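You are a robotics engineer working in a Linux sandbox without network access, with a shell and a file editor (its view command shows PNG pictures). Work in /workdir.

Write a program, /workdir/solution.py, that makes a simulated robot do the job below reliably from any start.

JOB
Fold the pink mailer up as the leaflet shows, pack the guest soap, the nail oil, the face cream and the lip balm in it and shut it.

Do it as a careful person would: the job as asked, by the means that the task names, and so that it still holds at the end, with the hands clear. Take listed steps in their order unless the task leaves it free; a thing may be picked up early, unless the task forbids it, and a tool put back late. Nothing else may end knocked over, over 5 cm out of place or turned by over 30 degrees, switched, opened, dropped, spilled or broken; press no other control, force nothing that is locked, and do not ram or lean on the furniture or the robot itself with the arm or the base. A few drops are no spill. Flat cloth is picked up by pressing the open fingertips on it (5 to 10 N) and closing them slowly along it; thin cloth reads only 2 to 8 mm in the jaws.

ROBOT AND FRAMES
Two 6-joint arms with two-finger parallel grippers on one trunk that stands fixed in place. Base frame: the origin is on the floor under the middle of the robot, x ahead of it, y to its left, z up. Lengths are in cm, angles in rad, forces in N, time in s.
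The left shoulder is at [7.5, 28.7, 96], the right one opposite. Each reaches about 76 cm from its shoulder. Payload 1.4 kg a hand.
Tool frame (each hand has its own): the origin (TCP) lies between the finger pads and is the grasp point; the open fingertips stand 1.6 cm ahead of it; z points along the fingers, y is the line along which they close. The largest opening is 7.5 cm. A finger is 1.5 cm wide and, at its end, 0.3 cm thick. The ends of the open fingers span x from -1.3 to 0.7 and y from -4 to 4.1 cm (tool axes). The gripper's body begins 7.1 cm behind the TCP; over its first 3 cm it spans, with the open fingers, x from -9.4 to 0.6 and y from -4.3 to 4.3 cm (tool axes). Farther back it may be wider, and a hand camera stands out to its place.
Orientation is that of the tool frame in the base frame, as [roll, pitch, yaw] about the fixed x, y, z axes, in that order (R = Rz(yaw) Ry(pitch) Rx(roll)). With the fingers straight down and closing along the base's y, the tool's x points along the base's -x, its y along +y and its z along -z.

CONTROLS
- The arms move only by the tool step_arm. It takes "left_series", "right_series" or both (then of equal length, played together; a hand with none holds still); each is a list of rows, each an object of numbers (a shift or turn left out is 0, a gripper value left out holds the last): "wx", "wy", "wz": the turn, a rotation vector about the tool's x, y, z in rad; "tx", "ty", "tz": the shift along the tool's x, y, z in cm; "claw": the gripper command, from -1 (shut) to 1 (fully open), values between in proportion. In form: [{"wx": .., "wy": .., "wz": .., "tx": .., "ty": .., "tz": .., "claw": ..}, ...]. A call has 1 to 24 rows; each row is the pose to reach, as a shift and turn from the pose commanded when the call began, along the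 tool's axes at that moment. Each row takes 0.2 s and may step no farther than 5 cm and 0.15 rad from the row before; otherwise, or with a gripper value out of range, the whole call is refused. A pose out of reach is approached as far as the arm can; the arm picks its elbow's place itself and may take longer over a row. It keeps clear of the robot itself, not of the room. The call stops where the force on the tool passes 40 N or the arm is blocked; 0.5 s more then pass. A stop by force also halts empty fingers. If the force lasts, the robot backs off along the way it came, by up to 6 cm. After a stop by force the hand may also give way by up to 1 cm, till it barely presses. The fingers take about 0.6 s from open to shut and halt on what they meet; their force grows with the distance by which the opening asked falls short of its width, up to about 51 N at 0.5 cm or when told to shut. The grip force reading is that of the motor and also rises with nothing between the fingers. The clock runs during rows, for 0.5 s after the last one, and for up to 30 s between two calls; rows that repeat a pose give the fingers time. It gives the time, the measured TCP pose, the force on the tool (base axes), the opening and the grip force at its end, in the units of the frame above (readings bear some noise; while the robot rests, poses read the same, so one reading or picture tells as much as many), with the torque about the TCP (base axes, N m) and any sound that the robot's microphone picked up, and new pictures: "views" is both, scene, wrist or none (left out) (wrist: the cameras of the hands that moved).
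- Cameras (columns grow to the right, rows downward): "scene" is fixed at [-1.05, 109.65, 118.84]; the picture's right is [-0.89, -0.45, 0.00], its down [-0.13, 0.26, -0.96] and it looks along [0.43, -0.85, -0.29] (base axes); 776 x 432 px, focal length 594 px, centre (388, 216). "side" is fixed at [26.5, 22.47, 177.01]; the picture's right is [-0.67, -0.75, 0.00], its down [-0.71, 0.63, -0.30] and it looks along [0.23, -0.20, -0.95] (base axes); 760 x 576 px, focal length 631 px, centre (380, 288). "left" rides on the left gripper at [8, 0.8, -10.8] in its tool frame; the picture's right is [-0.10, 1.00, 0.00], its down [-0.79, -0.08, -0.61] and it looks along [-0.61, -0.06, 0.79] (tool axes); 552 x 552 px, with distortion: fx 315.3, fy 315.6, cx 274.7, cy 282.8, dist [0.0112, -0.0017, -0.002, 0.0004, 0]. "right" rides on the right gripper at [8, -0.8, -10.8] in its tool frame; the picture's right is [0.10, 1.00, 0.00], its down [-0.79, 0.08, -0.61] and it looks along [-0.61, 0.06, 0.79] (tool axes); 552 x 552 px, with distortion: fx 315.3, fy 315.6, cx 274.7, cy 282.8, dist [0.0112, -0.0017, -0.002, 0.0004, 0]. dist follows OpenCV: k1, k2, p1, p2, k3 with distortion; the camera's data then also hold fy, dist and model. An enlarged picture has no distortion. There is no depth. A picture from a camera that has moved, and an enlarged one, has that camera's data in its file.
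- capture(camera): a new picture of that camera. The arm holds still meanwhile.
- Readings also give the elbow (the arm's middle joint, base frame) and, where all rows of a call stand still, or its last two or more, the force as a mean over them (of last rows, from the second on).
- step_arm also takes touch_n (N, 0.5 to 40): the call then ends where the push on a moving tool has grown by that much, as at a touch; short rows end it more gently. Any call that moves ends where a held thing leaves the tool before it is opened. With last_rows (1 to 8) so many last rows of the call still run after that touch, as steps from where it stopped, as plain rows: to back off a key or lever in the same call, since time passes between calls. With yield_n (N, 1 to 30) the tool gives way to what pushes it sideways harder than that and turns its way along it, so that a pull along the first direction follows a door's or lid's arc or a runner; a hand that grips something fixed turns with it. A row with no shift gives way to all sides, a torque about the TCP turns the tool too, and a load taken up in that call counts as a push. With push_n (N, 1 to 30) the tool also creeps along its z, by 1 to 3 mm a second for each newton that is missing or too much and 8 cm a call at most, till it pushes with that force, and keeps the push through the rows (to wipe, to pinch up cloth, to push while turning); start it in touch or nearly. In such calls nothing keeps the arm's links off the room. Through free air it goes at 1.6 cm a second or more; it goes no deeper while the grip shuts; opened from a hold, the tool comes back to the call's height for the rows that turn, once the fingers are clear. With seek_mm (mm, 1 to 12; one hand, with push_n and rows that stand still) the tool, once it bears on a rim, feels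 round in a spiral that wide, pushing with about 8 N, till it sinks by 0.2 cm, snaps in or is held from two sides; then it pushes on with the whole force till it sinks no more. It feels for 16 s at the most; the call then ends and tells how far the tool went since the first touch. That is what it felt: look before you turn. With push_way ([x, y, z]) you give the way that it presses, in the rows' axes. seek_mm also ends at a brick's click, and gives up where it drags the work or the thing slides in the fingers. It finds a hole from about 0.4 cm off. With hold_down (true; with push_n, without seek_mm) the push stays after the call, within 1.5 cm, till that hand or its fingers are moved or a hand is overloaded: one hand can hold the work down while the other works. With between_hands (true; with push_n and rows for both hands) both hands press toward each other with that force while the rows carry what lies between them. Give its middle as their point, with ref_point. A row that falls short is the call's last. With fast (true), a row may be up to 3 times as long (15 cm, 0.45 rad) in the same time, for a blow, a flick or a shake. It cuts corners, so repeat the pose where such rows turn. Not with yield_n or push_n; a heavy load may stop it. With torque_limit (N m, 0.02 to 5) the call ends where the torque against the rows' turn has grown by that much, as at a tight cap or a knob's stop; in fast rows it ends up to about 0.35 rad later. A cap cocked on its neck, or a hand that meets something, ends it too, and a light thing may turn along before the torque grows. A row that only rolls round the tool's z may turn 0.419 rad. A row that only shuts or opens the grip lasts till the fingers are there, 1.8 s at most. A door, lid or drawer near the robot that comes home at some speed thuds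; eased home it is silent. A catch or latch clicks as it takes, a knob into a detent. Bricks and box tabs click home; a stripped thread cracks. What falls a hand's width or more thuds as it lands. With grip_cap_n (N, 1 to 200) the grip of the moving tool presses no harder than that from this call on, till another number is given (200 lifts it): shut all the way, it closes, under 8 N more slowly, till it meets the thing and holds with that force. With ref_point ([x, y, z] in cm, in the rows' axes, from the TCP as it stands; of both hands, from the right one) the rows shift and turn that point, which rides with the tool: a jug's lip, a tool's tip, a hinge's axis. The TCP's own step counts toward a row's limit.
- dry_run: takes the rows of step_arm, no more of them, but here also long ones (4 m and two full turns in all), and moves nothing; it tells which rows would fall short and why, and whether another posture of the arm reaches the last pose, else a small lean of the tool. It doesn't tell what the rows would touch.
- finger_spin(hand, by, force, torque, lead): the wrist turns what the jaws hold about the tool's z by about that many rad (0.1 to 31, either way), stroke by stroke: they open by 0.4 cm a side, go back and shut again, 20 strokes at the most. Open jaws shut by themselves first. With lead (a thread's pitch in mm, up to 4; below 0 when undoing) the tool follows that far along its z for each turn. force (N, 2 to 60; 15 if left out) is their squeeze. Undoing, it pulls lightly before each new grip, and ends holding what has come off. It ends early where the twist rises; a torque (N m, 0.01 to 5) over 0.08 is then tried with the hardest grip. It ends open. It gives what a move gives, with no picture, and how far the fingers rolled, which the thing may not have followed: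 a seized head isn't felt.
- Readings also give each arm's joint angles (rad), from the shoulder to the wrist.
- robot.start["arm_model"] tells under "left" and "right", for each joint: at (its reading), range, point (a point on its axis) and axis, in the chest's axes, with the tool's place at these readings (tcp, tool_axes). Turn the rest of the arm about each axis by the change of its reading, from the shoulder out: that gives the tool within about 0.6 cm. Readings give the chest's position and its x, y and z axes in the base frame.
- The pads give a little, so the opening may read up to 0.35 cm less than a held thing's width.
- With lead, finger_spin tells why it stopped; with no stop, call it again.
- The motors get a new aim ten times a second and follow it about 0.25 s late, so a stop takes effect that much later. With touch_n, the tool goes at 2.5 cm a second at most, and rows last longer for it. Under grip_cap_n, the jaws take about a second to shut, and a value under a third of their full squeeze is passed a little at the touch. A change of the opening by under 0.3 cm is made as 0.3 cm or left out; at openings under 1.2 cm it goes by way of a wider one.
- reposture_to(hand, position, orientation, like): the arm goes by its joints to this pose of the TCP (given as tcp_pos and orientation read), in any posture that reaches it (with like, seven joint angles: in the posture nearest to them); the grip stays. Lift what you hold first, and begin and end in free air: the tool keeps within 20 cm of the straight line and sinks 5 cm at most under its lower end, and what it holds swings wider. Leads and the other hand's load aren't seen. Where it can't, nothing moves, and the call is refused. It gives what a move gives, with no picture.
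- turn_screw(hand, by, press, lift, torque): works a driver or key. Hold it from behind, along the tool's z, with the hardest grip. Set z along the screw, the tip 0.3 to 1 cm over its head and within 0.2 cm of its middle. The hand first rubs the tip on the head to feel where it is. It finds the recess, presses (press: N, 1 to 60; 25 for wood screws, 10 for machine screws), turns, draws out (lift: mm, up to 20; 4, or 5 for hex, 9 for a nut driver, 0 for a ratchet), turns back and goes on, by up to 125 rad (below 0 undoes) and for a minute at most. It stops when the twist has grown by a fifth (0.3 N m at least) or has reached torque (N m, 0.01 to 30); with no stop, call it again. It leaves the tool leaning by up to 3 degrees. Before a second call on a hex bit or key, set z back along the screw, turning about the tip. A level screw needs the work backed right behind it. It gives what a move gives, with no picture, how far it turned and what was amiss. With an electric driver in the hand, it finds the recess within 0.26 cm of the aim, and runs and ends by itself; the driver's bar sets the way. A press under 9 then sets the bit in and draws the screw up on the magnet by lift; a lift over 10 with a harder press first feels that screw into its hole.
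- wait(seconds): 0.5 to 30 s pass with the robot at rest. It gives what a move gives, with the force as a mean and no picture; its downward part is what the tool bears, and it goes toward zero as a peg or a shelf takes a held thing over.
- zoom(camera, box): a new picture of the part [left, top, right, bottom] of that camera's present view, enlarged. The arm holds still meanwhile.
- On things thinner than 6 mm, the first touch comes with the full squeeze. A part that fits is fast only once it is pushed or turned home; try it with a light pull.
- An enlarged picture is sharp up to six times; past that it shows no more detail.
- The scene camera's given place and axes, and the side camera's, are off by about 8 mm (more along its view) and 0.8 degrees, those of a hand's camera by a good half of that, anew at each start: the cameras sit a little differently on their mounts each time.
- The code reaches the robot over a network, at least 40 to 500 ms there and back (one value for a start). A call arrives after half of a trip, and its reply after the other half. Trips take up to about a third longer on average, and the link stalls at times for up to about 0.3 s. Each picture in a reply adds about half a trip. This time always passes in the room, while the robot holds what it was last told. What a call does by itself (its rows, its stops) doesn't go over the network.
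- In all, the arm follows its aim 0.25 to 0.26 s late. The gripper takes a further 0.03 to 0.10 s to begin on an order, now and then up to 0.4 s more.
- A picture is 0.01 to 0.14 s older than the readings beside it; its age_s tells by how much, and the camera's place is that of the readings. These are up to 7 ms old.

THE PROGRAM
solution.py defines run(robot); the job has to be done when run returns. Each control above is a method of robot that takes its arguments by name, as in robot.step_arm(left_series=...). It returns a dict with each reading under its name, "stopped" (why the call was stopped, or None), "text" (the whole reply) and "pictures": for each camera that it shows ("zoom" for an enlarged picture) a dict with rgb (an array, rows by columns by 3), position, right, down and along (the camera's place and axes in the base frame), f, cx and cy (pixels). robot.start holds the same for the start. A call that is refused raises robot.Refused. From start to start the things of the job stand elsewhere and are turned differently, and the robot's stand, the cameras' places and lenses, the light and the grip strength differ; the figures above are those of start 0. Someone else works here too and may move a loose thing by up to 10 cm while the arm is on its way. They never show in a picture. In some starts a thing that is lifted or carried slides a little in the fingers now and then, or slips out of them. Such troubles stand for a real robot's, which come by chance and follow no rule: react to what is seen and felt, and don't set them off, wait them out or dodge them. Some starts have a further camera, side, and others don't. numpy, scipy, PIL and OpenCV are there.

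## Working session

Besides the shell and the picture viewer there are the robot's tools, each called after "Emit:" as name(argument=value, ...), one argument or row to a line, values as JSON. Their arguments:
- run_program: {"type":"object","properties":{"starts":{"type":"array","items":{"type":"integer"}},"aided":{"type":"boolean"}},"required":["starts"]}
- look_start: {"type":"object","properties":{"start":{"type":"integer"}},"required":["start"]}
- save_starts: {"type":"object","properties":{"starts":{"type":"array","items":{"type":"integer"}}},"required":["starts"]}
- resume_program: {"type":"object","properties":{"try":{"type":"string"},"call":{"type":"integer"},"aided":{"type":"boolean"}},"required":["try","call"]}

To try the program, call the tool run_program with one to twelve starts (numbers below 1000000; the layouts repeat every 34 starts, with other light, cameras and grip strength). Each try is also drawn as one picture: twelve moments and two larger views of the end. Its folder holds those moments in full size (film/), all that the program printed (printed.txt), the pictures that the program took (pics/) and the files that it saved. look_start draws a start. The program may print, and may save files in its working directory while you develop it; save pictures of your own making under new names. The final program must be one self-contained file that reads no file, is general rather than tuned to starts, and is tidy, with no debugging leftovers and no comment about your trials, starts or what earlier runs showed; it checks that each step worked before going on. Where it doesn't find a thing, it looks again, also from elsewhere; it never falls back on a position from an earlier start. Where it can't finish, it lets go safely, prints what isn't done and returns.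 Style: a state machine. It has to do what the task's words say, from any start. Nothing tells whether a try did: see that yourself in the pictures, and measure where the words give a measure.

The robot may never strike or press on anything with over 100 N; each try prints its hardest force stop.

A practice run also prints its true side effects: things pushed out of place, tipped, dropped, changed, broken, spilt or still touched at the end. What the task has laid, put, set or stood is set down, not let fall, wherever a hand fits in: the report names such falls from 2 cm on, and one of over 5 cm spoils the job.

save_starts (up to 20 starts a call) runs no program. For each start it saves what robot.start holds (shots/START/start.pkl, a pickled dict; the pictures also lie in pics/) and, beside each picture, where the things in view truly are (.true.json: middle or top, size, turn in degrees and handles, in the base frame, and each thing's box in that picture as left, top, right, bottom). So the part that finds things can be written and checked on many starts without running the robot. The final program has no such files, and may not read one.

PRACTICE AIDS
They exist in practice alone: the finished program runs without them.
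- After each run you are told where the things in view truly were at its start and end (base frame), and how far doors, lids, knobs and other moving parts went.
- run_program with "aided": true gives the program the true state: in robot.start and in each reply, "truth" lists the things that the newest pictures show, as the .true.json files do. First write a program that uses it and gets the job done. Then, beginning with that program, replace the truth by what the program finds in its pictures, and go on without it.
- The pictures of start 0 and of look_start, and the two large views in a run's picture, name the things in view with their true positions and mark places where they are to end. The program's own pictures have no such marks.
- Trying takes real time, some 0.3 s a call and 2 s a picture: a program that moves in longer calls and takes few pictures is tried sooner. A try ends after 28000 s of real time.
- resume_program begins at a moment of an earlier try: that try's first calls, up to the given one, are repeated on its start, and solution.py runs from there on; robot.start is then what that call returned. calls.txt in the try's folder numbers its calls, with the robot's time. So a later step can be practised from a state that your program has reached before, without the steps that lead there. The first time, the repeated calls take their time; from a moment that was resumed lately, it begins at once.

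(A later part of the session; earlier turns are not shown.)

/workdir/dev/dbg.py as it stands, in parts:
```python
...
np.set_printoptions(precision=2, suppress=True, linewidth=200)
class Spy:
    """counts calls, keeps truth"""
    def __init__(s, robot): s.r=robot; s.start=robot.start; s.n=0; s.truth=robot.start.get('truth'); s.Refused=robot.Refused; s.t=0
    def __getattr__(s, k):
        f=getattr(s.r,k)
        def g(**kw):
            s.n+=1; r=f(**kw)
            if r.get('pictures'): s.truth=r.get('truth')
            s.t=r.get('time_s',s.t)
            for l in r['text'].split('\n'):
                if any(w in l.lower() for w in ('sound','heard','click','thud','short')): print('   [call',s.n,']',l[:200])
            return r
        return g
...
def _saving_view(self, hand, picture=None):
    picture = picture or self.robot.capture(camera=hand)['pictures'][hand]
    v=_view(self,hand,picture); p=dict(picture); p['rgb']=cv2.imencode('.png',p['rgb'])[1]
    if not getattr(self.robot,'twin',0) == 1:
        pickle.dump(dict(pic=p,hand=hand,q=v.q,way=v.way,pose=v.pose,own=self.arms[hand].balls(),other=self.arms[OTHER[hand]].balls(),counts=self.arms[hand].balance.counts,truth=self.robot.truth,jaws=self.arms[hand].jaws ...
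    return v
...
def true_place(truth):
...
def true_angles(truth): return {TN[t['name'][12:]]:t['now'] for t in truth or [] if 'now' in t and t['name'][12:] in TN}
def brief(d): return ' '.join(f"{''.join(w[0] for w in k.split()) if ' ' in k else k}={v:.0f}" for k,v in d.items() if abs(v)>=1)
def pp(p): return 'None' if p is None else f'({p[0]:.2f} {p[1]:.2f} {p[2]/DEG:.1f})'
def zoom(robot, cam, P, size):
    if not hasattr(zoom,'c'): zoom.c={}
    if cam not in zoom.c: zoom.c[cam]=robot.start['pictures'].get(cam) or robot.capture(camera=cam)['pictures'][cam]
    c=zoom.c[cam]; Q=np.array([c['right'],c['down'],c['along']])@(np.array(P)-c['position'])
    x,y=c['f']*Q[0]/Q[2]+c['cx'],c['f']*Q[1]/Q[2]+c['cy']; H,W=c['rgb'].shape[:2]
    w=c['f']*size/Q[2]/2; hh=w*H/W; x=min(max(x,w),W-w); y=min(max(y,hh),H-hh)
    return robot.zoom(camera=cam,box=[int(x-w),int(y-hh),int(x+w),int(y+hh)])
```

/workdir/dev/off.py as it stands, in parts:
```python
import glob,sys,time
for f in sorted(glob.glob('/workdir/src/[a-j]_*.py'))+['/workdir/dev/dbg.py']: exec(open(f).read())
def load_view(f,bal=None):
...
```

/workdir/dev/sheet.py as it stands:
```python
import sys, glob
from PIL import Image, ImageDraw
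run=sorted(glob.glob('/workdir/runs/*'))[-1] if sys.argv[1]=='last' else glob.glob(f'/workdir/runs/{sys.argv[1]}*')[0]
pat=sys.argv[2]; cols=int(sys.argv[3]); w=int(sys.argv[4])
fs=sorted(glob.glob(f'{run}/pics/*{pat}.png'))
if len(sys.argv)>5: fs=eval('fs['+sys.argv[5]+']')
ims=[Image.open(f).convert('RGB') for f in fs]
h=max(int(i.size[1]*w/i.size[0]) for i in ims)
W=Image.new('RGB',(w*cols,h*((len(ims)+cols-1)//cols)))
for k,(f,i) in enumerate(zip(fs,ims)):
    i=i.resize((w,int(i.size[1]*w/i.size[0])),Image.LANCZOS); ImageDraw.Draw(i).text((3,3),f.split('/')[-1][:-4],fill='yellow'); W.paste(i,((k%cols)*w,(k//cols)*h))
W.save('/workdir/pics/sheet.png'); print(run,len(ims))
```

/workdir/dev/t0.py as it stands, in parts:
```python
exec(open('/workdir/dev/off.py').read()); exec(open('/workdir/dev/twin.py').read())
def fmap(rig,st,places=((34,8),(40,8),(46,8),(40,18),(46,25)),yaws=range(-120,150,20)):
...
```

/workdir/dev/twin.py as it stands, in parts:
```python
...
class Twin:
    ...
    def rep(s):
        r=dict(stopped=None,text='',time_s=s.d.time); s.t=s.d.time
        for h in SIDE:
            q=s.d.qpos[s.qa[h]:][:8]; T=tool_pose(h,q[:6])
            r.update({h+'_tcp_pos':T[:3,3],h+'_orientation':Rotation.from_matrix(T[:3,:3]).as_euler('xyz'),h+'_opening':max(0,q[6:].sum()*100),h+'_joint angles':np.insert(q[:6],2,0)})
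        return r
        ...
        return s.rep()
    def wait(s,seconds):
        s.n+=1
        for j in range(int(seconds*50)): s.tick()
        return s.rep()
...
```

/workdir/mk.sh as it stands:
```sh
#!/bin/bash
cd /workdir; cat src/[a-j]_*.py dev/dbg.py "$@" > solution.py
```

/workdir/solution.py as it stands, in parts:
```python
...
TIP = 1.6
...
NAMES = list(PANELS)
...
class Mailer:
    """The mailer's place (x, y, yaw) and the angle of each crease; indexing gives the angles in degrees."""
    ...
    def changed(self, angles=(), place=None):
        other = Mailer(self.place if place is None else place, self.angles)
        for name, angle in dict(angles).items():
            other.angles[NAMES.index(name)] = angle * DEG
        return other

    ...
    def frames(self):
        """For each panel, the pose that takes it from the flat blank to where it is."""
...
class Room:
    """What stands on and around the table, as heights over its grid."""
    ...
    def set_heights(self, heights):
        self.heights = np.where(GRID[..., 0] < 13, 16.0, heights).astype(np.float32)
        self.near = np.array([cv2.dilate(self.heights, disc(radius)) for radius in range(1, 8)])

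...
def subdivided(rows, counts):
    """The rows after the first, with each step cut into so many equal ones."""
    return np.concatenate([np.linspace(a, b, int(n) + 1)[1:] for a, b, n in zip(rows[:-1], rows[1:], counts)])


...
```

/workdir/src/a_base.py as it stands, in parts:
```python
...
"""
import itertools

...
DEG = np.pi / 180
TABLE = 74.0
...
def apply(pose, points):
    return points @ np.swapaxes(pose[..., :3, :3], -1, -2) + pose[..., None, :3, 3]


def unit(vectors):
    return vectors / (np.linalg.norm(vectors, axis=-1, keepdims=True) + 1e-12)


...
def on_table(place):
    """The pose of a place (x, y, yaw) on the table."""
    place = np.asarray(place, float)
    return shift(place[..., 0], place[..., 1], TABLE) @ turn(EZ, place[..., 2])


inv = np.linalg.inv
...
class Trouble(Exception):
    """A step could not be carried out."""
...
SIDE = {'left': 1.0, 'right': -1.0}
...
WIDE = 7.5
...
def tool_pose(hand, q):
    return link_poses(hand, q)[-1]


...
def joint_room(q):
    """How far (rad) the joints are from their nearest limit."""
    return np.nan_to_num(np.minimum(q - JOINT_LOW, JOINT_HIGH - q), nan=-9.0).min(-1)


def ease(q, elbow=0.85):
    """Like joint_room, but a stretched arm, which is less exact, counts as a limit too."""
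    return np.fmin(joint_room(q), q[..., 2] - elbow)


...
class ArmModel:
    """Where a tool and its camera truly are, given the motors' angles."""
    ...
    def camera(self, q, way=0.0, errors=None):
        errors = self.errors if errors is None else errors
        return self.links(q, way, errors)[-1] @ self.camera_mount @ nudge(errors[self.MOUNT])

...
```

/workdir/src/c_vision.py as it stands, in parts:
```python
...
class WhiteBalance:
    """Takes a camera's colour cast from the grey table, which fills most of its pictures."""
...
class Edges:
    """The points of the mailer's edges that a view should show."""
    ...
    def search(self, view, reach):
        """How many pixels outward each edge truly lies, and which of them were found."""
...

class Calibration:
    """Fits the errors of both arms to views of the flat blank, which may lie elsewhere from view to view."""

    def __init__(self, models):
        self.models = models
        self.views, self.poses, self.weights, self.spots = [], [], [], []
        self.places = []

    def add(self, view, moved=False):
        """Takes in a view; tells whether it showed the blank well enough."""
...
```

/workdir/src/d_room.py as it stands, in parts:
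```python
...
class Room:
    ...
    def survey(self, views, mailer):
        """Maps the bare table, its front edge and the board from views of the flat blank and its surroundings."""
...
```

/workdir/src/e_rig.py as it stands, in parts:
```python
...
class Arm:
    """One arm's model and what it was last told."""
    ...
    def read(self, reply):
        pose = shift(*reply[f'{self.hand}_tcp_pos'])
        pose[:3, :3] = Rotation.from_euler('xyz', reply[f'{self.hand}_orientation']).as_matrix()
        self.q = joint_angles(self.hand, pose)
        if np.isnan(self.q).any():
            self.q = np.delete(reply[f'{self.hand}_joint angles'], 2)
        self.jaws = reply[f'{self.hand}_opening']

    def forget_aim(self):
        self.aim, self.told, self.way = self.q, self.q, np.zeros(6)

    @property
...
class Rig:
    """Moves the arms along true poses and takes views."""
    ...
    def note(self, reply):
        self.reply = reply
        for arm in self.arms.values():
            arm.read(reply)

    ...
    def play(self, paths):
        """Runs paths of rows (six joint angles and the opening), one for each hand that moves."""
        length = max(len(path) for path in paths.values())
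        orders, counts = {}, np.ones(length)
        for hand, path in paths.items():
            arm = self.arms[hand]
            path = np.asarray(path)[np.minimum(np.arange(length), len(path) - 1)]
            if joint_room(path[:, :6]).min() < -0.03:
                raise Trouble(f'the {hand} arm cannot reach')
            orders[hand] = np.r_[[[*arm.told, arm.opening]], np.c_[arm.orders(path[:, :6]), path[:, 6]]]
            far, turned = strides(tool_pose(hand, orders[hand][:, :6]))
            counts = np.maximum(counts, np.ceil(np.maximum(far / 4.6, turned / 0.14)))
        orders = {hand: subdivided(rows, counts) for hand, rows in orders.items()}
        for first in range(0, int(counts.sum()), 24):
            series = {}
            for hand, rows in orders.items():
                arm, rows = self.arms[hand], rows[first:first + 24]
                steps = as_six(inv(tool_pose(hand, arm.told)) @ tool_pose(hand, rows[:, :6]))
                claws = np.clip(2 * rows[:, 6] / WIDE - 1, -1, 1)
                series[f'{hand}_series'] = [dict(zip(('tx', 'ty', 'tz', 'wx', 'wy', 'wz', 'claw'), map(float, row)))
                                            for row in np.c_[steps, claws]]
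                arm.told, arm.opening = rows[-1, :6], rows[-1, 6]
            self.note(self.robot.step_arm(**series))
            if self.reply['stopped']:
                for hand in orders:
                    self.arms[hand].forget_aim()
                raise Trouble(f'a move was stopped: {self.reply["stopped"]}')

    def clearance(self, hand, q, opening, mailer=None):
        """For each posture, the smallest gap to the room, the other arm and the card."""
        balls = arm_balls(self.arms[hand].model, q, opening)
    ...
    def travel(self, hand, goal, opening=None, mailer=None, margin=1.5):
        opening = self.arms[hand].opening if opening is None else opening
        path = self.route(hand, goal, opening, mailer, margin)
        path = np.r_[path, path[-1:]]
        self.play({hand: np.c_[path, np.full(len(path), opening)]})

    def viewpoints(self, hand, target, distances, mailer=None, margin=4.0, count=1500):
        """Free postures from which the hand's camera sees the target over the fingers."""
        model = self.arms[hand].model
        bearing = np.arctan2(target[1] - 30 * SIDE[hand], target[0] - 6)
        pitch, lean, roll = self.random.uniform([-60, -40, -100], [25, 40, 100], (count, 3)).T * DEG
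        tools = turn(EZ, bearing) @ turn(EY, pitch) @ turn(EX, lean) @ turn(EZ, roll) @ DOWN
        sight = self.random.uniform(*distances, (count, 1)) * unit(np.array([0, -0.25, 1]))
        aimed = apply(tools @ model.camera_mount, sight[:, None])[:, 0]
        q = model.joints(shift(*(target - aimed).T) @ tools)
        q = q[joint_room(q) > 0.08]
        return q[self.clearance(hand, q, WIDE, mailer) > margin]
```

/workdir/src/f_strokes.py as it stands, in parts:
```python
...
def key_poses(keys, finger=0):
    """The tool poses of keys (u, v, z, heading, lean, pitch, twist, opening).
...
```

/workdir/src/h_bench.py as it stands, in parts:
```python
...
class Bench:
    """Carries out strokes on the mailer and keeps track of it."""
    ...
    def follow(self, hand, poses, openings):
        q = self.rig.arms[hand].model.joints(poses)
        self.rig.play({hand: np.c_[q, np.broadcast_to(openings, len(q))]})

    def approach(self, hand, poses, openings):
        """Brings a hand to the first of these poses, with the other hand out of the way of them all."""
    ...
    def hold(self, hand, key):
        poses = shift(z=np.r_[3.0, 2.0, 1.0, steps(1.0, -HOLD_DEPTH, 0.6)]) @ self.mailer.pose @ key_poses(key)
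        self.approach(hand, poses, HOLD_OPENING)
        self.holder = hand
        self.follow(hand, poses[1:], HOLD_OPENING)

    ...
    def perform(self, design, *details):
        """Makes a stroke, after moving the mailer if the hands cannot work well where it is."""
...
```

```bash
cd /workdir && python - <<'EOF'
s=open('/workdir/src/c_vision.py').read()
s=s.replace('''class Calibration:''','''def refine(mailer, views, spread, reaches=(12, 8, 5, 3, 3, 2)):
    """Fits place and creases, whose errors have about this spread, to the edges in the views."""
    spread = np.r_[spread, np.tile([0.05] * 3 + [0.12 * DEG] * 3, len(views))]
    total, count = np.zeros(len(spread)), 3 + len(NAMES)
    for reach in reaches:
        misses, rows = [], []
        for k, view in enumerate(views):
            edges = Edges(mailer, view)
            miss, found = edges.search(view, reach)
            slopes = np.zeros((len(miss), len(spread)))
            slopes[:, :count], slopes[:, count + 6 * k:count + 6 * k + 6] = edges.slopes(mailer, view)
            misses.append(miss[found])
            rows.append(slopes[found])
        miss, slopes, change = np.concatenate(misses), np.concatenate(rows), np.zeros(len(spread))
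        for noise in np.array([3, 2, 1, 1]) * (reach / 3 if reach > 4 else 0.5):
            weighted = slopes.T / (noise**2 + (miss - slopes @ change)**2) / 4
            information = weighted @ slopes + np.diag(spread**-2.0)
            change = np.linalg.solve(information, weighted @ miss - total / spread**2)
        total[:count] += change[:count]
        mailer = Mailer(mailer.place + change[:3], mailer.angles + change[3:count])
    return mailer, np.sqrt(np.diag(inv(information)))[:count]


class Calibration:''')
open('/workdir/src/c_vision.py','w').write(s)
s=open('/workdir/src/e_rig.py').read()
s=s.replace("q = q[joint_room(q) > 0.08]","q = q[ease(q) > 0.1]")
s=s.replace('''                raise Trouble(f'a move was stopped: {self.reply["stopped"]}')
''','''                raise Trouble(f'a move was stopped: {self.reply["stopped"]}')
            for hand in orders:
                self.arms[hand].adrift |= f'{hand} hand out of reach' in self.reply['text']
''')
s=s.replace('''        self.aim, self.told, self.way = self.q, self.q, np.zeros(6)
''','''        self.aim, self.told, self.way, self.adrift = self.q, self.q, np.zeros(6), True
''')
s=s.replace('''        self.play({hand: np.c_[path, np.full(len(path), opening)]})
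''','''        self.play({hand: np.c_[path, np.full(len(path), opening)]})
        self.anchor(hand)

    def anchor(self, hand):
        """Rows count from the pose last commanded; after one fell short, that pose is set anew."""
        arm = self.arms[hand]
        if arm.adrift:
            pose = tool_pose(hand, arm.told)
            with contextlib.suppress(self.robot.Refused):
                self.note(self.robot.reposture_to(
                    hand=hand, position=pose[:3, 3].tolist(), like=np.insert(arm.told, 2, 0).tolist(),
                    orientation=Rotation.from_matrix(pose[:3, :3]).as_euler('xyz').tolist()))
                arm.adrift = False
''')
open('/workdir/src/e_rig.py','w').write(s)
s=open('/workdir/src/a_base.py').read()
s=s.replace("import itertools","import contextlib\nimport itertools")
open('/workdir/src/a_base.py','w').write(s)
s=open('/workdir/dev/twin.py').read()
s=s.replace("    def wait(s,seconds):","    def reposture_to(s,**k): return s.rep()\n    def wait(s,seconds):")
open('/workdir/dev/twin.py','w').write(s)
s=open('/workdir/dev/dbg.py').read()
s=s.replace("print('   [call',s.n,']',l[:200])","log('   [call',s.n,']',l[:200])").replace("class Spy:","""def log(*a):
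    if log.echo: print(*a)
    else:
        with open('log.txt','a') as f: print(*a,file=f)
log.echo=False
class Spy:""").replace("p['rgb']=cv2.imencode('.png',p['rgb'])[1]","p['rgb']=cv2.imencode('.jpg',p['rgb'],[cv2.IMWRITE_JPEG_QUALITY,97,cv2.IMWRITE_JPEG_SAMPLING_FACTOR,cv2.IMWRITE_JPEG_SAMPLING_FACTOR_444])[1]")
open('/workdir/dev/dbg.py','w').write(s)
EOF
echo "log.echo=True" >> dev/off.py
cat > dev/x.py <<'EOF'

import traceback, time, base64, zlib
def calibrate(rig, cal, hand, count):
    arm=rig.arms[hand]; views=[]
    target=apply(on_table(cal.places[-1]),np.array([[5.,0,0]]))[0]
    for far in (32,38,45,55,70):
        q=rig.viewpoints(hand,target,(far-10,far))
        if len(q)>200: break
    chosen=[arm.aim]
    for k in range(count):
        d=np.linalg.norm((q[:,None]-np.array(chosen))*[1,1,1,1,1,.6],axis=2).min(1); chosen.append(q[d.argmax()])
    chosen=chosen[1:]
    while chosen:
        g=chosen.pop(int(np.argmin([np.abs(c-arm.aim).max() for c in chosen])))
        rig.travel(hand,g,WIDE,margin=3); arm.lags.append((arm.told-arm.q)*arm.way)
        v=rig.view(hand); ok=cal.add(v); views.append(v)
        log(' ',hand,ok,round(cal.misfit),pp(cal.places[-1]),'track',(arm.pose-arm.aimed_pose)[:3,3])
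    return views
def full_truth(b):
    r=b.rig.robot; m=b.mailer; T={}
    for P,size in ((m.pose[:3,3],45),(apply(m.frames()[3],np.array([[21.,0,0]]))[0],16),(apply(m.pose,np.array([[0,12.,2]]))[0],12),(apply(m.pose,np.array([[0,-12.,2]]))[0],12)):
        if len(true_angles(list(T.values())))==16: break
        for t in zoom(r,'side' if b.side else 'scene',P,size).get('truth') or []: T[t['name']]=t
    return list(T.values())
def checkpoint(b,tag):
    d=dict(arms={h:{k:(v if k not in('model','balance') else v.__dict__) for k,v in a.__dict__.items()} for h,a in b.rig.arms.items()},room={k:v.astype(np.float16) if k!='free' else v for k,v in b.rig.room.__dict__.items() if k!='near'},mailer=b.mailer.__dict__,holder=b.holder,off=b.off,side=b.side)
    open(f'ck{b.rig.robot.n:03d}.txt','w').write(base64.b85encode(zlib.compress(pickle.dumps(d))).decode()); log('CHECKPOINT',b.rig.robot.n,tag)
def restore(robot,txt):
    d=pickle.loads(zlib.decompress(base64.b85decode(txt))); rig=Rig.__new__(Rig); rig.robot=Spy(robot); rig.random=np.random.default_rng(1); rig.reply=robot.start; rig.arms={}
    for h,x in d['arms'].items():
        a=rig.arms[h]=Arm.__new__(Arm); a.__dict__.update(x); a.model=ArmModel(h,None); a.model.__dict__.update(x['model']); a.balance=WhiteBalance(); a.balance.__dict__.update(x['balance']); a.read(robot.start)
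    rig.room=Room(); rig.room.__dict__.update(d['room']); rig.room.set_heights(rig.room.heights)
    b=DevBench(rig); b.mailer=Mailer(d['mailer']['place'],d['mailer']['angles']); b.holder=d['holder']; b.off=d['off']; b.side=d['side']; return b
class DevBench(Bench):
    def make(b,st,p):
        log('   plan',p.hand,round(p.score,2),st.keys[p.way][[1,-2],:7].round().tolist(),'hold',None if p.hold is None else p.hold[[0,1,3,5]].round(),'call',b.rig.robot.n); Bench.make(b,st,p)
    def look(b,tag='',n=2):
        rig=b.rig; T=full_truth(b); p=true_place(T); A=true_angles(T)
        if p is not None: P=b.off@on_table(p); p=np.array([*P[:2,3],np.arctan2(P[1,0],P[0,0])])
        b.mailer=m=b.mailer.changed(A,p); hand='right' if b.holder=='left' else 'left'; arm=rig.arms[hand]; views=[]; t=apply(m.pose,np.array([[2.,0,4]]))[0]
        for far in (36,45,60):
            q=rig.viewpoints(hand,t,(far-10,far),m)
            if len(q)>30: break
        for k in range(n):
            q=rig.random.permutation(q); rig.travel(hand,q[np.argmin(np.abs(q[:6]-arm.aim).max(1))],WIDE,m); views.append(rig.view(hand)); pickle.dump(m.__dict__,open(f'true{rig.robot.n:03d}.pkl','wb'))
        f,sd=refine(m,views,np.r_[.5,.5,2*DEG,[3*DEG]*17],(5,3,3,2))
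        log(f'{rig.robot.t:.0f}s',tag,'true',pp(p),brief(A),'missing',16-len(A),'\n     fit',pp(f.place-m.place),brief({k:f[k]-m[k] for k in NAMES}))
        b.mailer=m.changed({k:f[k] for k in NAMES[1:] if k not in A},f.place); checkpoint(b,tag)
def setup(robot):
    robot=Spy(robot); rig=Rig(robot); cal=Calibration({h:a.model for h,a in rig.arms.items()}); p0=true_place(robot.truth)
    views=[rig.view(h,robot.start['pictures'][h]) for h in SIDE]; cal.add(views[0])
    rig.travel('right',PARKED['right']); views+=calibrate(rig,cal,'left',7)
    for t in ((55,-15),(66,18),(48,52),(30,22)):
        t=np.array([*t,TABLE]); q=rig.viewpoints('left',t,(35,60)); c=rig.arms['left'].model.camera(q)[:,:3,3]
        rig.travel('left',q[np.argmax(unit(c-t)[:,2]+c[:,2]/100-.1*np.abs(q-rig.arms['left'].aim).max(1))],margin=3); views.append(rig.view('left')); cal.add(views[-1])
    rig.travel('left',PARKED['left']); views+=calibrate(rig,cal,'right',8)
    for v in views: v.pose=rig.arms[v.hand].model.camera(v.q,v.way)
    b=DevBench(rig); b.mailer=Mailer(cal.places[-1]); rig.room.survey(views,b.mailer); b.off=b.mailer.pose@inv(on_table(p0)); b.side='side' in robot.start['pictures']
    log('true',pp(p0),'est',pp(b.mailer.place),'edge',-rig.room.depth[0,70]); checkpoint(b,'calibrated'); return b
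def run(robot):
    try: main(robot)
    except Exception: log(traceback.format_exc()); print(traceback.format_exc()[-300:])
EOF
cat > dev/f2.py <<'EOF'
def main(robot):
    b=setup(robot)
    b.perform(raising_front,155,10); b.look('front')
    b.perform(raising_back); b.look('back')
    b.perform(pushing,'back',4.4,(-8,8),150,10); b.look('back pushed')
EOF
./mk.sh dev/x.py dev/f2.py; python -m pyflakes solution.py 2>&1 | head
```

```text
python3.13: No module named pyflakes
```

Emit:
run_program(
  starts=[4,15,7],
  aided=true,
)

```text
start 4: the program ran to its end; ended at 130 s after 60 calls; force stops 0; side effects: none; picture: runs/013_start4/film.png
truly, at the start (base frame, cm): pink mailer middle [42.2, 14.6, 74.1], turned -95.0 degrees; guest soap middle [43.9, -30.7, 75.6], turned 105.0 degrees; pink mailer inside top [42.6, 14.6, 74.3], turned -95.0 degrees; nail oil middle [51.5, -20.0, 75.8], turned 105.0 degrees; face cream middle [41.7, -22.2, 75.9], turned 105.0 degrees; lip balm middle [53.7, -28.4, 75.4], turned 105.0 degrees; pink mailer front wall middle [33.7, 15.3, 74.1], turned to 0.0 degrees (shut 90.0, open 0.0); pink mailer right front ear middle [32.9, 3.8, 74.1], turned to -0.0 degrees (shut 90.0, open 0.0); pink mailer right outer wall middle [41.3, 2.4, 74.1], turned to -0.0 degrees (shut 90.0, open 0.0); pink mailer right wall top middle [41.0, -0.9, 74.1], turned to 0.0 degrees (shut 90.0, open 0.0); pink mailer left front ear middle [34.8, 26.7, 74.1], turned to -0.0 degrees (shut 90.0, open 0.0); pink mailer right inner wall middle [40.7, -4.0, 74.1], turned to 0.0 degrees (shut 90.0, open 0.0); pink mailer back wall middle [50.8, 13.9, 74.1], turned to -0.0 degrees (shut 90.0, open 0.0); pink mailer right back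 ear middle [49.7, 2.5, 74.1], turned to 0.0 degrees (shut 90.0, open 0.0); pink mailer left outer wall middle [43.2, 26.8, 74.1], turned to -0.0 degrees (shut 90.0, open 0.0); pink mailer left wall top middle [43.5, 30.0, 74.1], turned to 0.0 degrees (shut 90.0, open 0.0)
truly, at the end (base frame, cm): pink mailer middle [42.6, 14.8, 74.2], turned -96.0 degrees; guest soap middle [43.9, -30.7, 75.6], turned 105.0 degrees; pink mailer inside top [43.0, 14.8, 74.3], turned -96.0 degrees; nail oil middle [51.5, -20.0, 75.8], turned 105.0 degrees; face cream middle [41.7, -22.2, 75.9], turned 105.0 degrees; lip balm middle [53.7, -28.4, 75.4], turned 105.0 degrees; pink mailer right outer wall middle [41.4, 2.6, 74.2], turned to -0.0 degrees (shut 90.0, open 0.0); pink mailer right back ear middle [49.8, 2.6, 74.2], turned to -0.0 degrees (shut 90.0, open 0.0); pink mailer right wall top middle [41.0, -0.6, 74.2], turned to 0.0 degrees (shut 90.0, open 0.0); pink mailer right inner wall middle [40.7, -3.7, 74.2], turned to -0.0 degrees (shut 90.0, open 0.0); pink mailer right front ear middle [33.1, 4.3, 74.2], turned to 0.0 degrees (shut 90.0, open 0.0); pink mailer back wall middle [51.1, 14.0, 74.2], turned to -0.0 degrees (shut 90.0, open 0.0); pink mailer right lid wing middle [58.5, 2.8, 74.2], turned to 0.0 degrees (shut 90.0, open 0.0); pink mailer front wall middle [34.1, 15.7, 74.2], turned to 0.0 degrees (shut 90.0, open 0.0); pink mailer lid middle [59.5, 13.1, 74.2], turned to 0.0 degrees (shut 90.0, open 0.0); pink mailer left back ear middle [52.1, 25.4, 74.2], turned to 0.0 degrees (shut 90.0, open 0.0)
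truly, parts that move: pink mailer front wall turns from 90 (shut) to 0 (open) degrees: 0 at the start, 0 to 0 on the way, 0 at the end; pink mailer right front ear turns from 90 (shut) to 0 (open) degrees: -0 at the start, -0 to -0 on the way, 0 at the end; pink mailer right outer wall turns from 90 (shut) to 0 (open) degrees: -0 at the start, -0 to -0 on the way, -0 at the end; pink mailer right wall top turns from 90 (shut) to 0 (open) degrees: 0 at the start, 0 to 0 on the way, 0 at the end; pink mailer left front ear turns from 90 (shut) to 0 (open) degrees: -0 at the start, -0 to -0 on the way, 0 at the end; pink mailer right inner wall turns from 90 (shut) to 0 (open) degrees: 0 at the start, 0 to 0 on the way, -0 at the end; pink mailer back wall turns from 90 (shut) to 0 (open) degrees: -0 at the start, -0 to -0 on the way, -0 at the end; pink mailer right back ear turns from 90 (shut) to 0 (open) degrees: 0 at the start, 0 to 0 on the way, -0 at the end
^^
    return umr_maximum(a, axis, None, out, keepdims, initial, where)
ValueError: zero-size array to reduction operation maximum which has no identity

start 15: the program ran to its end; ended at 122 s after 61 calls; force stops 0; side effects: none; picture: runs/013_start15/film.png
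truly, at the start (base frame, cm): pink mailer middle [35.4, 8.7, 74.1], turned -89.0 degrees; guest soap middle [44.9, -35.0, 75.6], turned 157.0 degrees; pink mailer inside top [35.8, 8.7, 74.3], turned -89.0 degrees; nail oil middle [41.0, -22.5, 75.8], turned 157.0 degrees; face cream middle [36.9, -31.6, 75.9], turned 157.0 degrees; lip balm middle [49.1, -25.8, 75.4], turned 157.0 degrees; pink mailer front wall middle [26.9, 8.5, 74.1], turned to 0.0 degrees (shut 90.0, open 0.0); pink mailer right front ear middle [27.3, -3.0, 74.1], turned to -0.0 degrees (shut 90.0, open 0.0); gift goods board middle [43.0, -28.7, 74.3], turned 157.0 degrees; pink mailer right outer wall middle [35.8, -3.5, 74.1], turned to -0.0 degrees (shut 90.0, open 0.0); pink mailer right wall top middle [35.8, -6.8, 74.1], turned to 0.0 degrees (shut 90.0, open 0.0); pink mailer left front ear middle [26.7, 20.0, 74.1], turned to -0.0 degrees (shut 90.0, open 0.0); pink mailer right inner wall middle [35.9, -9.9, 74.1], turned to 0.0 degrees (shut 90.0, open 0.0); pink mailer back wall middle [44.0, 8.9, 74.1], turned to -0.0 degrees (shut 90.0, open 0.0); pink mailer left outer wall middle [35.1, 21.0, 74.1], turned to -0.0 degrees (shut 90.0, open 0.0); pink mailer right back ear middle [44.2, -2.5, 74.1], turned to 0.0 degrees (shut 90.0, open 0.0)
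truly, at the end (base frame, cm): pink mailer middle [35.5, 8.6, 74.2], turned -87.0 degrees; guest soap middle [44.9, -35.0, 75.6], turned 157.0 degrees; pink mailer inside top [35.9, 8.6, 74.3], turned -87.0 degrees; nail oil middle [41.0, -22.5, 75.8], turned 157.0 degrees; face cream middle [36.9, -31.6, 75.9], turned 157.0 degrees; lip balm middle [49.1, -25.8, 75.4], turned 157.0 degrees; pink mailer left back ear middle [43.4, 20.5, 74.2], turned to 0.0 degrees (shut 90.0, open 0.0); pink mailer left outer wall middle [34.9, 20.9, 74.2], turned to 0.0 degrees (shut 90.0, open 0.0); pink mailer left wall top middle [34.8, 24.1, 74.2], turned to -0.0 degrees (shut 90.0, open 0.0); pink mailer back wall middle [44.1, 9.0, 74.2], turned to 0.0 degrees (shut 90.0, open 0.0); pink mailer left inner wall middle [34.7, 27.3, 74.2], turned to -0.0 degrees (shut 90.0, open 0.0); pink mailer left lid wing middle [52.1, 19.7, 74.2], turned to 0.0 degrees (shut 90.0, open 0.0); pink mailer left front ear middle [26.6, 19.7, 74.2], turned to 0.0 degrees (shut 90.0, open 0.0); pink mailer lid middle [52.4, 9.4, 74.2], turned to -0.0 degrees (shut 90.0, open 0.0); pink mailer front wall middle [27.0, 8.2, 74.2], turned to -0.0 degrees (shut 90.0, open 0.0); pink mailer right back ear middle [44.5, -2.5, 74.2], turned to 0.0 degrees (shut 90.0, open 0.0)
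truly, parts that move: pink mailer front wall turns from 90 (shut) to 0 (open) degrees: 0 at the start, 0 to 0 on the way, -0 at the end; pink mailer right front ear turns from 90 (shut) to 0 (open) degrees: -0 at the start, -0 to -0 on the way, -0 at the end; pink mailer right outer wall turns from 90 (shut) to 0 (open) degrees: -0 at the start, -0 to -0 on the way, -0 at the end; pink mailer right wall top turns from 90 (shut) to 0 (open) degrees: 0 at the start, 0 to 0 on the way, -0 at the end; pink mailer left front ear turns from 90 (shut) to 0 (open) degrees: -0 at the start, -0 to -0 on the way, 0 at the end; pink mailer right inner wall turns from 90 (shut) to 0 (open) degrees: 0 at the start, 0 to 0 on the way, -0 at the end; pink mailer back wall turns from 90 (shut) to 0 (open) degrees: -0 at the start, -0 to -0 on the way, 0 at the end; pink mailer left outer wall turns from 90 (shut) to 0 (open) degrees: -0 at the start, -0 to -0 on the way, 0 at the end
^^
    return umr_maximum(a, axis, None, out, keepdims, initial, where)
ValueError: zero-size array to reduction operation maximum which has no identity

start 7: the program ran to its end; ended at 173 s after 81 calls; force stops 0; side effects: gift is still touched; picture: runs/013_start7/film.png
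truly, at the start (base frame, cm): pink mailer middle [45.3, 10.2, 74.1], turned -49.0 degrees; guest soap middle [54.6, -28.1, 75.6], turned -134.0 degrees; pink mailer inside top [45.6, 10.4, 74.3], turned -49.0 degrees; nail oil middle [41.6, -27.2, 75.8], turned -134.0 degrees; face cream middle [48.5, -34.4, 75.9], turned -134.0 degrees; lip balm middle [47.6, -21.0, 75.4], turned -134.0 degrees; pink mailer left front ear middle [31.4, 13.2, 74.1], turned to -0.0 degrees (shut 90.0, open 0.0); pink mailer front wall middle [38.9, 4.5, 74.1], turned to 0.0 degrees (shut 90.0, open 0.0); pink mailer left outer wall middle [37.2, 19.4, 74.1], turned to -0.0 degrees (shut 90.0, open 0.0); pink mailer left wall top middle [35.1, 21.8, 74.1], turned to 0.0 degrees (shut 90.0, open 0.0); pink mailer left inner wall middle [33.0, 24.2, 74.1], turned to 0.0 degrees (shut 90.0, open 0.0); pink mailer right front ear middle [46.6, -4.0, 74.1], turned to -0.0 degrees (shut 90.0, open 0.0); pink mailer left back ear middle [44.0, 24.4, 74.1], turned to 0.0 degrees (shut 90.0, open 0.0); pink mailer right outer wall middle [53.4, 1.0, 74.1], turned to -0.0 degrees (shut 90.0, open 0.0); pink mailer back wall middle [51.7, 15.8, 74.1], turned to -0.0 degrees (shut 90.0, open 0.0); pink mailer right wall top middle [55.5, -1.5, 74.1], turned to 0.0 degrees (shut 90.0, open 0.0)
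truly, at the end (base frame, cm): pink mailer middle [45.2, 9.6, 74.1], turned -47.0 degrees; guest soap middle [54.6, -28.1, 75.6], turned -134.0 degrees; pink mailer inside top [45.5, 9.9, 74.3], turned -47.0 degrees; nail oil middle [41.6, -27.2, 75.8], turned -134.0 degrees; face cream middle [48.5, -34.4, 75.9], turned -134.0 degrees; lip balm middle [47.6, -21.0, 75.4], turned -134.0 degrees; pink mailer back wall middle [51.4, 15.5, 74.1], turned to -0.0 degrees (shut 90.0, open 0.0); pink mailer front wall middle [38.9, 3.8, 74.2], turned to 0.0 degrees (shut 90.0, open 0.0); pink mailer left outer wall middle [36.8, 18.5, 74.1], turned to -0.0 degrees (shut 90.0, open 0.0); pink mailer right outer wall middle [53.5, 0.7, 74.1], turned to -0.0 degrees (shut 90.0, open 0.0); pink mailer left back ear middle [43.5, 23.7, 74.2], turned to 0.0 degrees (shut 90.0, open 0.0); pink mailer right back ear middle [59.2, 7.0, 74.2], turned to 0.0 degrees (shut 90.0, open 0.0); pink mailer left front ear middle [31.2, 12.2, 74.2], turned to 0.0 degrees (shut 90.0, open 0.0); pink mailer right front ear middle [46.9, -4.5, 74.2], turned to 0.0 degrees (shut 90.0, open 0.0); pink mailer left wall top middle [34.6, 20.9, 74.1], turned to 0.0 degrees (shut 90.0, open 0.0); pink mailer left inner wall middle [32.4, 23.2, 74.2], turned to 0.0 degrees (shut 90.0, open 0.0)
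truly, parts that move: pink mailer left front ear turns from 90 (shut) to 0 (open) degrees: -0 at the start, -0 to -0 on the way, 0 at the end; pink mailer front wall turns from 90 (shut) to 0 (open) degrees: 0 at the start, 0 to 0 on the way, 0 at the end; pink mailer left outer wall turns from 90 (shut) to 0 (open) degrees: -0 at the start, -0 to -0 on the way, -0 at the end; pink mailer left wall top turns from 90 (shut) to 0 (open) degrees: 0 at the start, 0 to 0 on the way, 0 at the end; pink mailer left inner wall turns from 90 (shut) to 0 (open) degrees: 0 at the start, 0 to 0 on the way, 0 at the end; pink mailer right front ear turns from 90 (shut) to 0 (open) degrees: -0 at the start, -0 to -0 on the way, 0 at the end; pink mailer left back ear turns from 90 (shut) to 0 (open) degrees: 0 at the start, 0 to 0 on the way, 0 at the end; pink mailer right outer wall turns from 90 (shut) to 0 (open) degrees: -0 at the start, -0 to -0 on the way, -0 at the end
n.py", line 1414, in main
    b.perform(pushing,'back',4.4,(-8,8),150,10); b.look('back pushed')
    ~~~~~~~~~^^^^^^^^^^^^^^^^^^^^^^^^^^^^^^^^^^
  File "solution.py", line 1296, in perform
    raise Trouble('the hands cannot get at the mailer')
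<run_path>.Trouble: the hands cannot get at the mailer
```

```bash
cd /workdir && for n in 4 15 7; do grep -v "^  left\|^  right" runs/013_start$n/log.txt | cut -c1-220 | head -16; done; ls runs/013_start4/ck* runs/013_start7/ck*; wc -c runs/013_start4/ck*; cat dev/e5.py | sed -n 1,30p
```

```text
true (42.24 14.58 -4.6) est (41.23 14.63 -4.7) edge 27.0
CHECKPOINT 43 calibrated
   plan left -0.02 [[-13.0, 6.0, 1.0, 90.0, 12.0, 0.0, 180.0], [-7.0, 6.0, 4.0, 90.0, 12.0, 0.0, 180.0]] hold [  5. -10.  90. -45.] call 43
124s front true (41.57 14.87 -5.9)  missing 6 
     fit (-0.02 0.02 -0.1) lw=1
CHECKPOINT 59 front
Traceback (most recent call last):
  File "solution.py", line 1408, in run
    try: main(robot)
         ~~~~^^^^^^^
  File "solution.py", line 1413, in main
    b.perform(raising_back); b.look('back')
    ~~~~~~~~~^^^^^^^^^^^^^^
  File "solution.py", line 1291, in perform
    self.carry(goals)
    ~~~~~~~~~~^^^^^^^
true (35.44 8.72 1.5) est (34.34 8.53 1.1) edge 21.5
CHECKPOINT 44 calibrated
   plan right -0.04 [[-13.0, -6.0, 1.0, 90.0, 12.0, -5.0, 0.0], [-7.0, -6.0, 4.0, 90.0, 12.0, -5.0, 0.0]] hold [ 5.  9. -4. 22.] call 44
116s front true (34.50 8.43 2.1)  missing 6 
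     fit (-0.00 -0.09 -0.0) base=1 rw=1
CHECKPOINT 60 front
Traceback (most recent call last):
  File "solution.py", line 1408, in run
    try: main(robot)
         ~~~~^^^^^^^
  File "solution.py", line 1413, in main
    b.perform(raising_back); b.look('back')
    ~~~~~~~~~^^^^^^^^^^^^^^
  File "solution.py", line 1291, in perform
    self.carry(goals)
    ~~~~~~~~~~^^^^^^^
true (45.32 10.18 41.5) est (43.85 10.20 41.4) edge 27.0
CHECKPOINT 45 calibrated
   plan left -0.07 [[-13.0, 7.0, 1.0, 90.0, 12.0, 6.0, 180.0], [-7.0, 7.0, 4.0, 90.0, 12.0, 6.0, 180.0]] hold [  3. -12.   2. -26.] call 45
   [call 49 ] left hand out of reach, approached as far as the arm can: row 19 (row 19: the arm would meet the other arm; short by 0.6 cm and 0.0 rad)
   [call 50 ] left hand out of reach, approached as far as the arm can: row 4 (row 4: the arm would meet the other arm; short by 0.5 cm and 0.017 rad)
119s front true (44.49 10.72 40.5)  missing 6 
     fit (0.05 0.07 0.4) lw=1
CHECKPOINT 62 front
   plan left -0.62 [[29.0, 4.0, 1.0, -90.0, 12.0, -44.0, 0.0], [17.0, 4.0, 15.0, -90.0, 15.0, -44.0, 0.0]] hold [ -1.  -0.  -3. -43.] call 62
173s back true (43.69 9.62 43.0)  missing 6 
     fit (0.05 0.11 0.3) lfe=-1 lbe=2 lw=2
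CHECKPOINT 81 back
Traceback (most recent call last):
  File "solution.py", line 1408, in run
    try: main(robot)
         ~~~~^^^^^^^
runs/013_start4/ck043.txt
runs/013_start4/ck059.txt
runs/013_start7/ck045.txt
runs/013_start7/ck062.txt
runs/013_start7/ck081.txt
24889 runs/013_start4/ck043.txt
25155 runs/013_start4/ck059.txt
50044 total
def run(robot):
    d = Dev(robot)
    C = np.array([35.4, 8.7, 74.])
    Rr = rot(EX, 0.35) @ down(0.0)
    d.go('left', [35, 33, 90], down(0), 1)
    d.go('right', at(Rr, C+[0,-5,8], [0,0,1.6]), Rr, -1)
    d.go('right', at(Rr, C+[0,-5,-2.5], [0,0,1.6]), step=1)
    for name, t0, t1, R0, tip, claw in (('pad12', -0.2, -0.5, down(0), [0,3.75,1.6], 1), ('pad25', -0.42, -0.7, down(0), [0,3.75,1.6], 1), ('edge', -0.05, -0.45, down(np.pi/2), [0.6,0,1.6], -1)):
        print(name)
        Rl = rot(EX, t0) @ R0
        d.go('left', at(Rl, C+[0,22.5,4], tip), Rl, claw)
        d.go('left', at(Rl, C+[0,22.5,-0.8], tip), step=0.7, say=True)
        d.go('left', at(Rl, C+[0,19.,-0.8], tip), step=0.5, say=True)
        robot.zoom(camera='left', box=[180,170,460,450])
        for v, z, t in ((19.,1.2,t0),(19,2,(t0+t1)/2),(18.7,3,t1),(18,5,t1)):
            Rl = rot(EX, t) @ R0
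            d.go('left', at(Rl, C+[0,v,z], tip), Rl, step=0.4, say=True)
            r = robot.zoom(camera='left', box=[180,170,460,450]); d.angles(r)
        a = {t['name']: t.get('now') for t in r['truth']}
        if a.get('pink mailer left outer wall', 0) > 5: break
        d.go('left', at(Rl, C+[0,23.,8], tip))
        Rl = rot(EX, -0.3) @ R0
        d.go('left', at(Rl, C+[0,18.,8], tip), Rl)
        d.go('left', at(Rl, C+[0,18.,-0.8], tip), step=1)
        d.go('left', at(Rl, C+[0,18.,6], tip))
```

```bash
cd /workdir && cat > rs.sh <<'EOF'
#!/bin/bash
# ./rs.sh RUN CALL file...   builds a solution.py that resumes from a checkpoint
cd /workdir; R=$1; C=$(printf %03d $2); shift; shift; ./mk.sh dev/x.py "$@"; echo "CK=r'''$(cat runs/$R/ck$C.txt)'''" >> solution.py
EOF
chmod +x rs.sh; cat > dev/f3.py <<'EOF'
def main(robot):
    b=restore(robot,CK); rig=b.rig; r=rig.robot; arm=rig.arms['left']
    def go(keys,pace=.5,say=True):
        k=np.array([go.last]+[[-5.68-rad,6,z,90,lean,0,180,WIDE] for rad,z,lean in keys]); go.last=k[-1]
        k=subdivided(k,np.maximum(np.ceil(np.linalg.norm(np.diff(k[:,:3],axis=0),axis=1)/pace),2)); b.follow('left',b.mailer.pose@key_poses(k,1),WIDE)
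        if say:
            t=apply(inv(b.mailer.pose)@arm.pose,np.array([[0,-3.75,TIP]]))[0]; A=true_angles(r.zoom(camera='left',box=[80,170,360,450])['truth']); log(keys[-1],'tip',round(-5.68-t[0],2),t[1:],'F',rig.reply['left_wrist_force'],A.get('front')); return A.get('front',0)
    go.last=np.array([-13,6,4,90,12,0,180,WIDE]); b.approach('left',b.mailer.pose@key_poses(go.last[None],1),WIDE)
    for lean,z in ((12,-.4),(12,-1.2),(20,-1.2)):
        go([(7.3,4,lean)],2,False); go([(7.3,.5,lean),(7,z,lean)]); go([(5.5,z,lean)]); go([(4.7,z,lean)]); go([(3.8,z,lean)]); a=go([(3.8,1,lean)])
        if a>3: break
    go([(3.5,2,lean)]);go([(2.8,3,lean)])
EOF
./rs.sh 013_start4 59 dev/f3.py; sed -n 57,61p runs/013_start4/calls.txt; head -3 runs/013_start4/calls.txt
```

```text
57 122.3 s capture
58 124.4 s step_arm
59 124.6 s capture
60 130.2 s step_arm
1 2.2 s step_arm
2 3.1 s reposture_to
3 5.8 s step_arm
```

Emit:
resume_program(
  try="013_start4",
  call=59,
  aided=true,
)

```text
start 4: the program ran to its end; ended at 160 s after 38 calls; force stops 0; side effects: gift right side is still touched; picture: runs/014_start4/film.png
truly, at the start (base frame, cm): pink mailer middle [42.2, 14.6, 74.1], turned -95.0 degrees; guest soap middle [43.9, -30.7, 75.6], turned 105.0 degrees; pink mailer inside top [42.6, 14.6, 74.3], turned -95.0 degrees; nail oil middle [51.5, -20.0, 75.8], turned 105.0 degrees; face cream middle [41.7, -22.2, 75.9], turned 105.0 degrees; lip balm middle [53.7, -28.4, 75.4], turned 105.0 degrees; pink mailer front wall middle [33.7, 15.3, 74.1], turned to 0.0 degrees (shut 90.0, open 0.0); pink mailer right front ear middle [32.9, 3.8, 74.1], turned to -0.0 degrees (shut 90.0, open 0.0); pink mailer right outer wall middle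 [41.3, 2.4, 74.1], turned to -0.0 degrees (shut 90.0, open 0.0); pink mailer right wall top middle [41.0, -0.9, 74.1], turned to 0.0 degrees (shut 90.0, open 0.0); pink mailer left front ear middle [34.8, 26.7, 74.1], turned to -0.0 degrees (shut 90.0, open 0.0); pink mailer right inner wall middle [40.7, -4.0, 74.1], turned to 0.0 degrees (shut 90.0, open 0.0); pink mailer back wall middle [50.8, 13.9, 74.1], turned to -0.0 degrees (shut 90.0, open 0.0); pink mailer right back ear middle [49.7, 2.5, 74.1], turned to 0.0 degrees (shut 90.0, open 0.0); pink mailer left outer wall middle [43.2, 26.8, 74.1], turned to -0.0 degrees (shut 90.0, open 0.0); pink mailer left wall top middle [43.5, 30.0, 74.1], turned to 0.0 degrees (shut 90.0, open 0.0)
truly, at the end (base frame, cm): pink mailer middle [42.9, 14.9, 74.1], turned -97.0 degrees; guest soap middle [43.9, -30.7, 75.6], turned 105.0 degrees; pink mailer inside top [43.3, 14.8, 74.3], turned -97.0 degrees; nail oil middle [51.5, -20.0, 75.8], turned 105.0 degrees; face cream middle [41.7, -22.2, 75.9], turned 105.0 degrees; lip balm middle [53.7, -28.4, 75.4], turned 105.0 degrees; pink mailer right back ear middle [49.8, 2.5, 74.2], turned to 0.0 degrees (shut 90.0, open 0.0); pink mailer right outer wall middle [41.3, 2.7, 74.1], turned to -0.0 degrees (shut 90.0, open 0.0); pink mailer right wall top middle [40.9, -0.5, 74.1], turned to 0.0 degrees (shut 90.0, open 0.0); pink mailer front wall middle [34.4, 16.0, 74.2], turned to 0.1 degrees (shut 90.0, open 0.0); pink mailer left front ear middle [36.0, 27.3, 74.2], turned to -0.0 degrees (shut 90.0, open 0.0); pink mailer right inner wall middle [40.5, -3.6, 74.2], turned to -0.0 degrees (shut 90.0, open 0.0); pink mailer left outer wall middle [44.4, 27.1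, 74.2], turned to -0.0 degrees (shut 90.0, open 0.0); pink mailer back wall middle [51.4, 13.8, 74.1], turned to -0.0 degrees (shut 90.0, open 0.0); pink mailer right lid wing middle [58.5, 2.5, 74.2], turned to 0.0 degrees (shut 90.0, open 0.0); pink mailer left wall top middle [44.8, 30.3, 74.1], turned to 0.0 degrees (shut 90.0, open 0.0)
truly, parts that move: pink mailer front wall turns from 90 (shut) to 0 (open) degrees: 0 at the start, 0 to 0.1 on the way, 0.1 at the end; pink mailer right front ear turns from 90 (shut) to 0 (open) degrees: -0 at the start, -0 to -0 on the way, 0 at the end; pink mailer right outer wall turns from 90 (shut) to 0 (open) degrees: -0 at the start, -0 to -0 on the way, -0 at the end; pink mailer right wall top turns from 90 (shut) to 0 (open) degrees: 0 at the start, 0 to 0 on the way, 0 at the end; pink mailer left front ear turns from 90 (shut) to 0 (open) degrees: -0 at the start, -0 to -0 on the way, -0 at the end; pink mailer right inner wall turns from 90 (shut) to 0 (open) degrees: 0 at the start, 0 to 0 on the way, -0 at the end; pink mailer back wall turns from 90 (shut) to 0 (open) degrees: -0 at the start, -0 to -0 on the way, -0 at the end; pink mailer right back ear turns from 90 (shut) to 0 (open) degrees: 0 at the start, 0 to 0 on the way, 0 at the end
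```

```bash
cd /workdir && R=$(ls -d runs/* | tail -1); cat $R/log.txt; python dev/sheet.py last zoom 6 250
```

```text
(7, -0.4, 12) tip 6.98 [ 5.96 -0.18] F [-3.5, 1.3, 8.1] 0.0
(5.5, -0.4, 12) tip 6.95 [ 6.01 -0.16] F [-4.8, -0.8, 5.6] 0.0
(4.7, -0.4, 12) tip 6.9 [ 6.06 -0.17] F [-5.9, -1.4, 7.8] 0.0
(3.8, -0.4, 12) tip 6.85 [ 6.08 -0.22] F [-6.1, -0.6, 9.3] 0.0
(3.8, 1, 12) tip 4.55 [5.81 0.83] F [-0.1, -0.5, -0.2] 0.1
(7, -1.2, 12) tip 7.36 [ 6.11 -0.28] F [-4.8, -2.0, 19.8] 0.1
(5.5, -1.2, 12) tip 7.29 [ 6.17 -0.24] F [-5.8, -0.9, 16.2] 0.1
(4.7, -1.2, 12) tip 7.27 [ 6.18 -0.27] F [-6.9, -1.8, 16.5] 0.1
(3.8, -1.2, 12) tip 7.23 [ 6.2 -0.3] F [-6.7, -1.6, 17.1] 0.1
(3.8, 1, 12) tip 4.68 [5.9  0.81] F [-0.2, -0.9, -1.0] 0.1
(7, -1.2, 20) tip 7.41 [ 6.08 -0.24] F [-9.5, -2.0, 28.4] 0.1
(5.5, -1.2, 20) tip 7.33 [ 6.15 -0.26] F [-10.1, -2.7, 28.7] 0.1
(4.7, -1.2, 20) tip 7.3 [ 6.2  -0.25] F [-10.2, -1.5, 26.0] 0.1
(3.8, -1.2, 20) tip 7.26 [ 6.25 -0.25] F [-11.6, -4.1, 28.9] 0.1
(3.8, 1, 20) tip 4.87 [5.94 0.72] F [-0.6, -0.5, -1.4] 0.1
(3.5, 2, 20) tip 3.71 [5.64 1.82] F [0.2, -0.1, -1.7] 0.1
(2.8, 3, 20) tip 3.04 [5.72 2.81] F [-0.5, -0.4, -1.5] 0.1
/workdir/runs/014_start4 17
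```

```bash
cd /workdir && python - <<'EOF'
s=open('dev/f3.py').read()
a=s.index("    for lean,z in")
s=s[:a]+'''    for lean,z in ((12,-.3),(12,-.3),(20,-.3)):
        go([(6.5,4,lean)],2,False); go([(6.5,.5,lean),(6.4,z,lean)]); go([(4,z,lean)]); go([(4,0,lean)],.05); go([(4,.3,lean)],.05); a=go([(4,.8,lean)],.1)
        if a>2: break
    go([(3.9,1.4,lean)],.3);go([(3.6,2,lean)],.3);go([(2.8,3,lean)],.3); go([(6.3,3,lean)])
    log('----')
    go([(6.5,.3,lean),(4.3,.5,lean)])
    for a in (60,90,120,150): go([(4.3*np.cos(t*DEG),4.3*np.sin(t*DEG)+.1,lean) for t in (a-15,a)],.7)
    rig.wait(10)
    go([(4.3*np.cos(t*DEG),4.3*np.sin(t*DEG)+.1,lean) for t in (130,110,90,65)],1)
'''
open('dev/f3.py','w').write(s)
EOF
./rs.sh 013_start4 59 dev/f3.py
```

```text
(no output)
```

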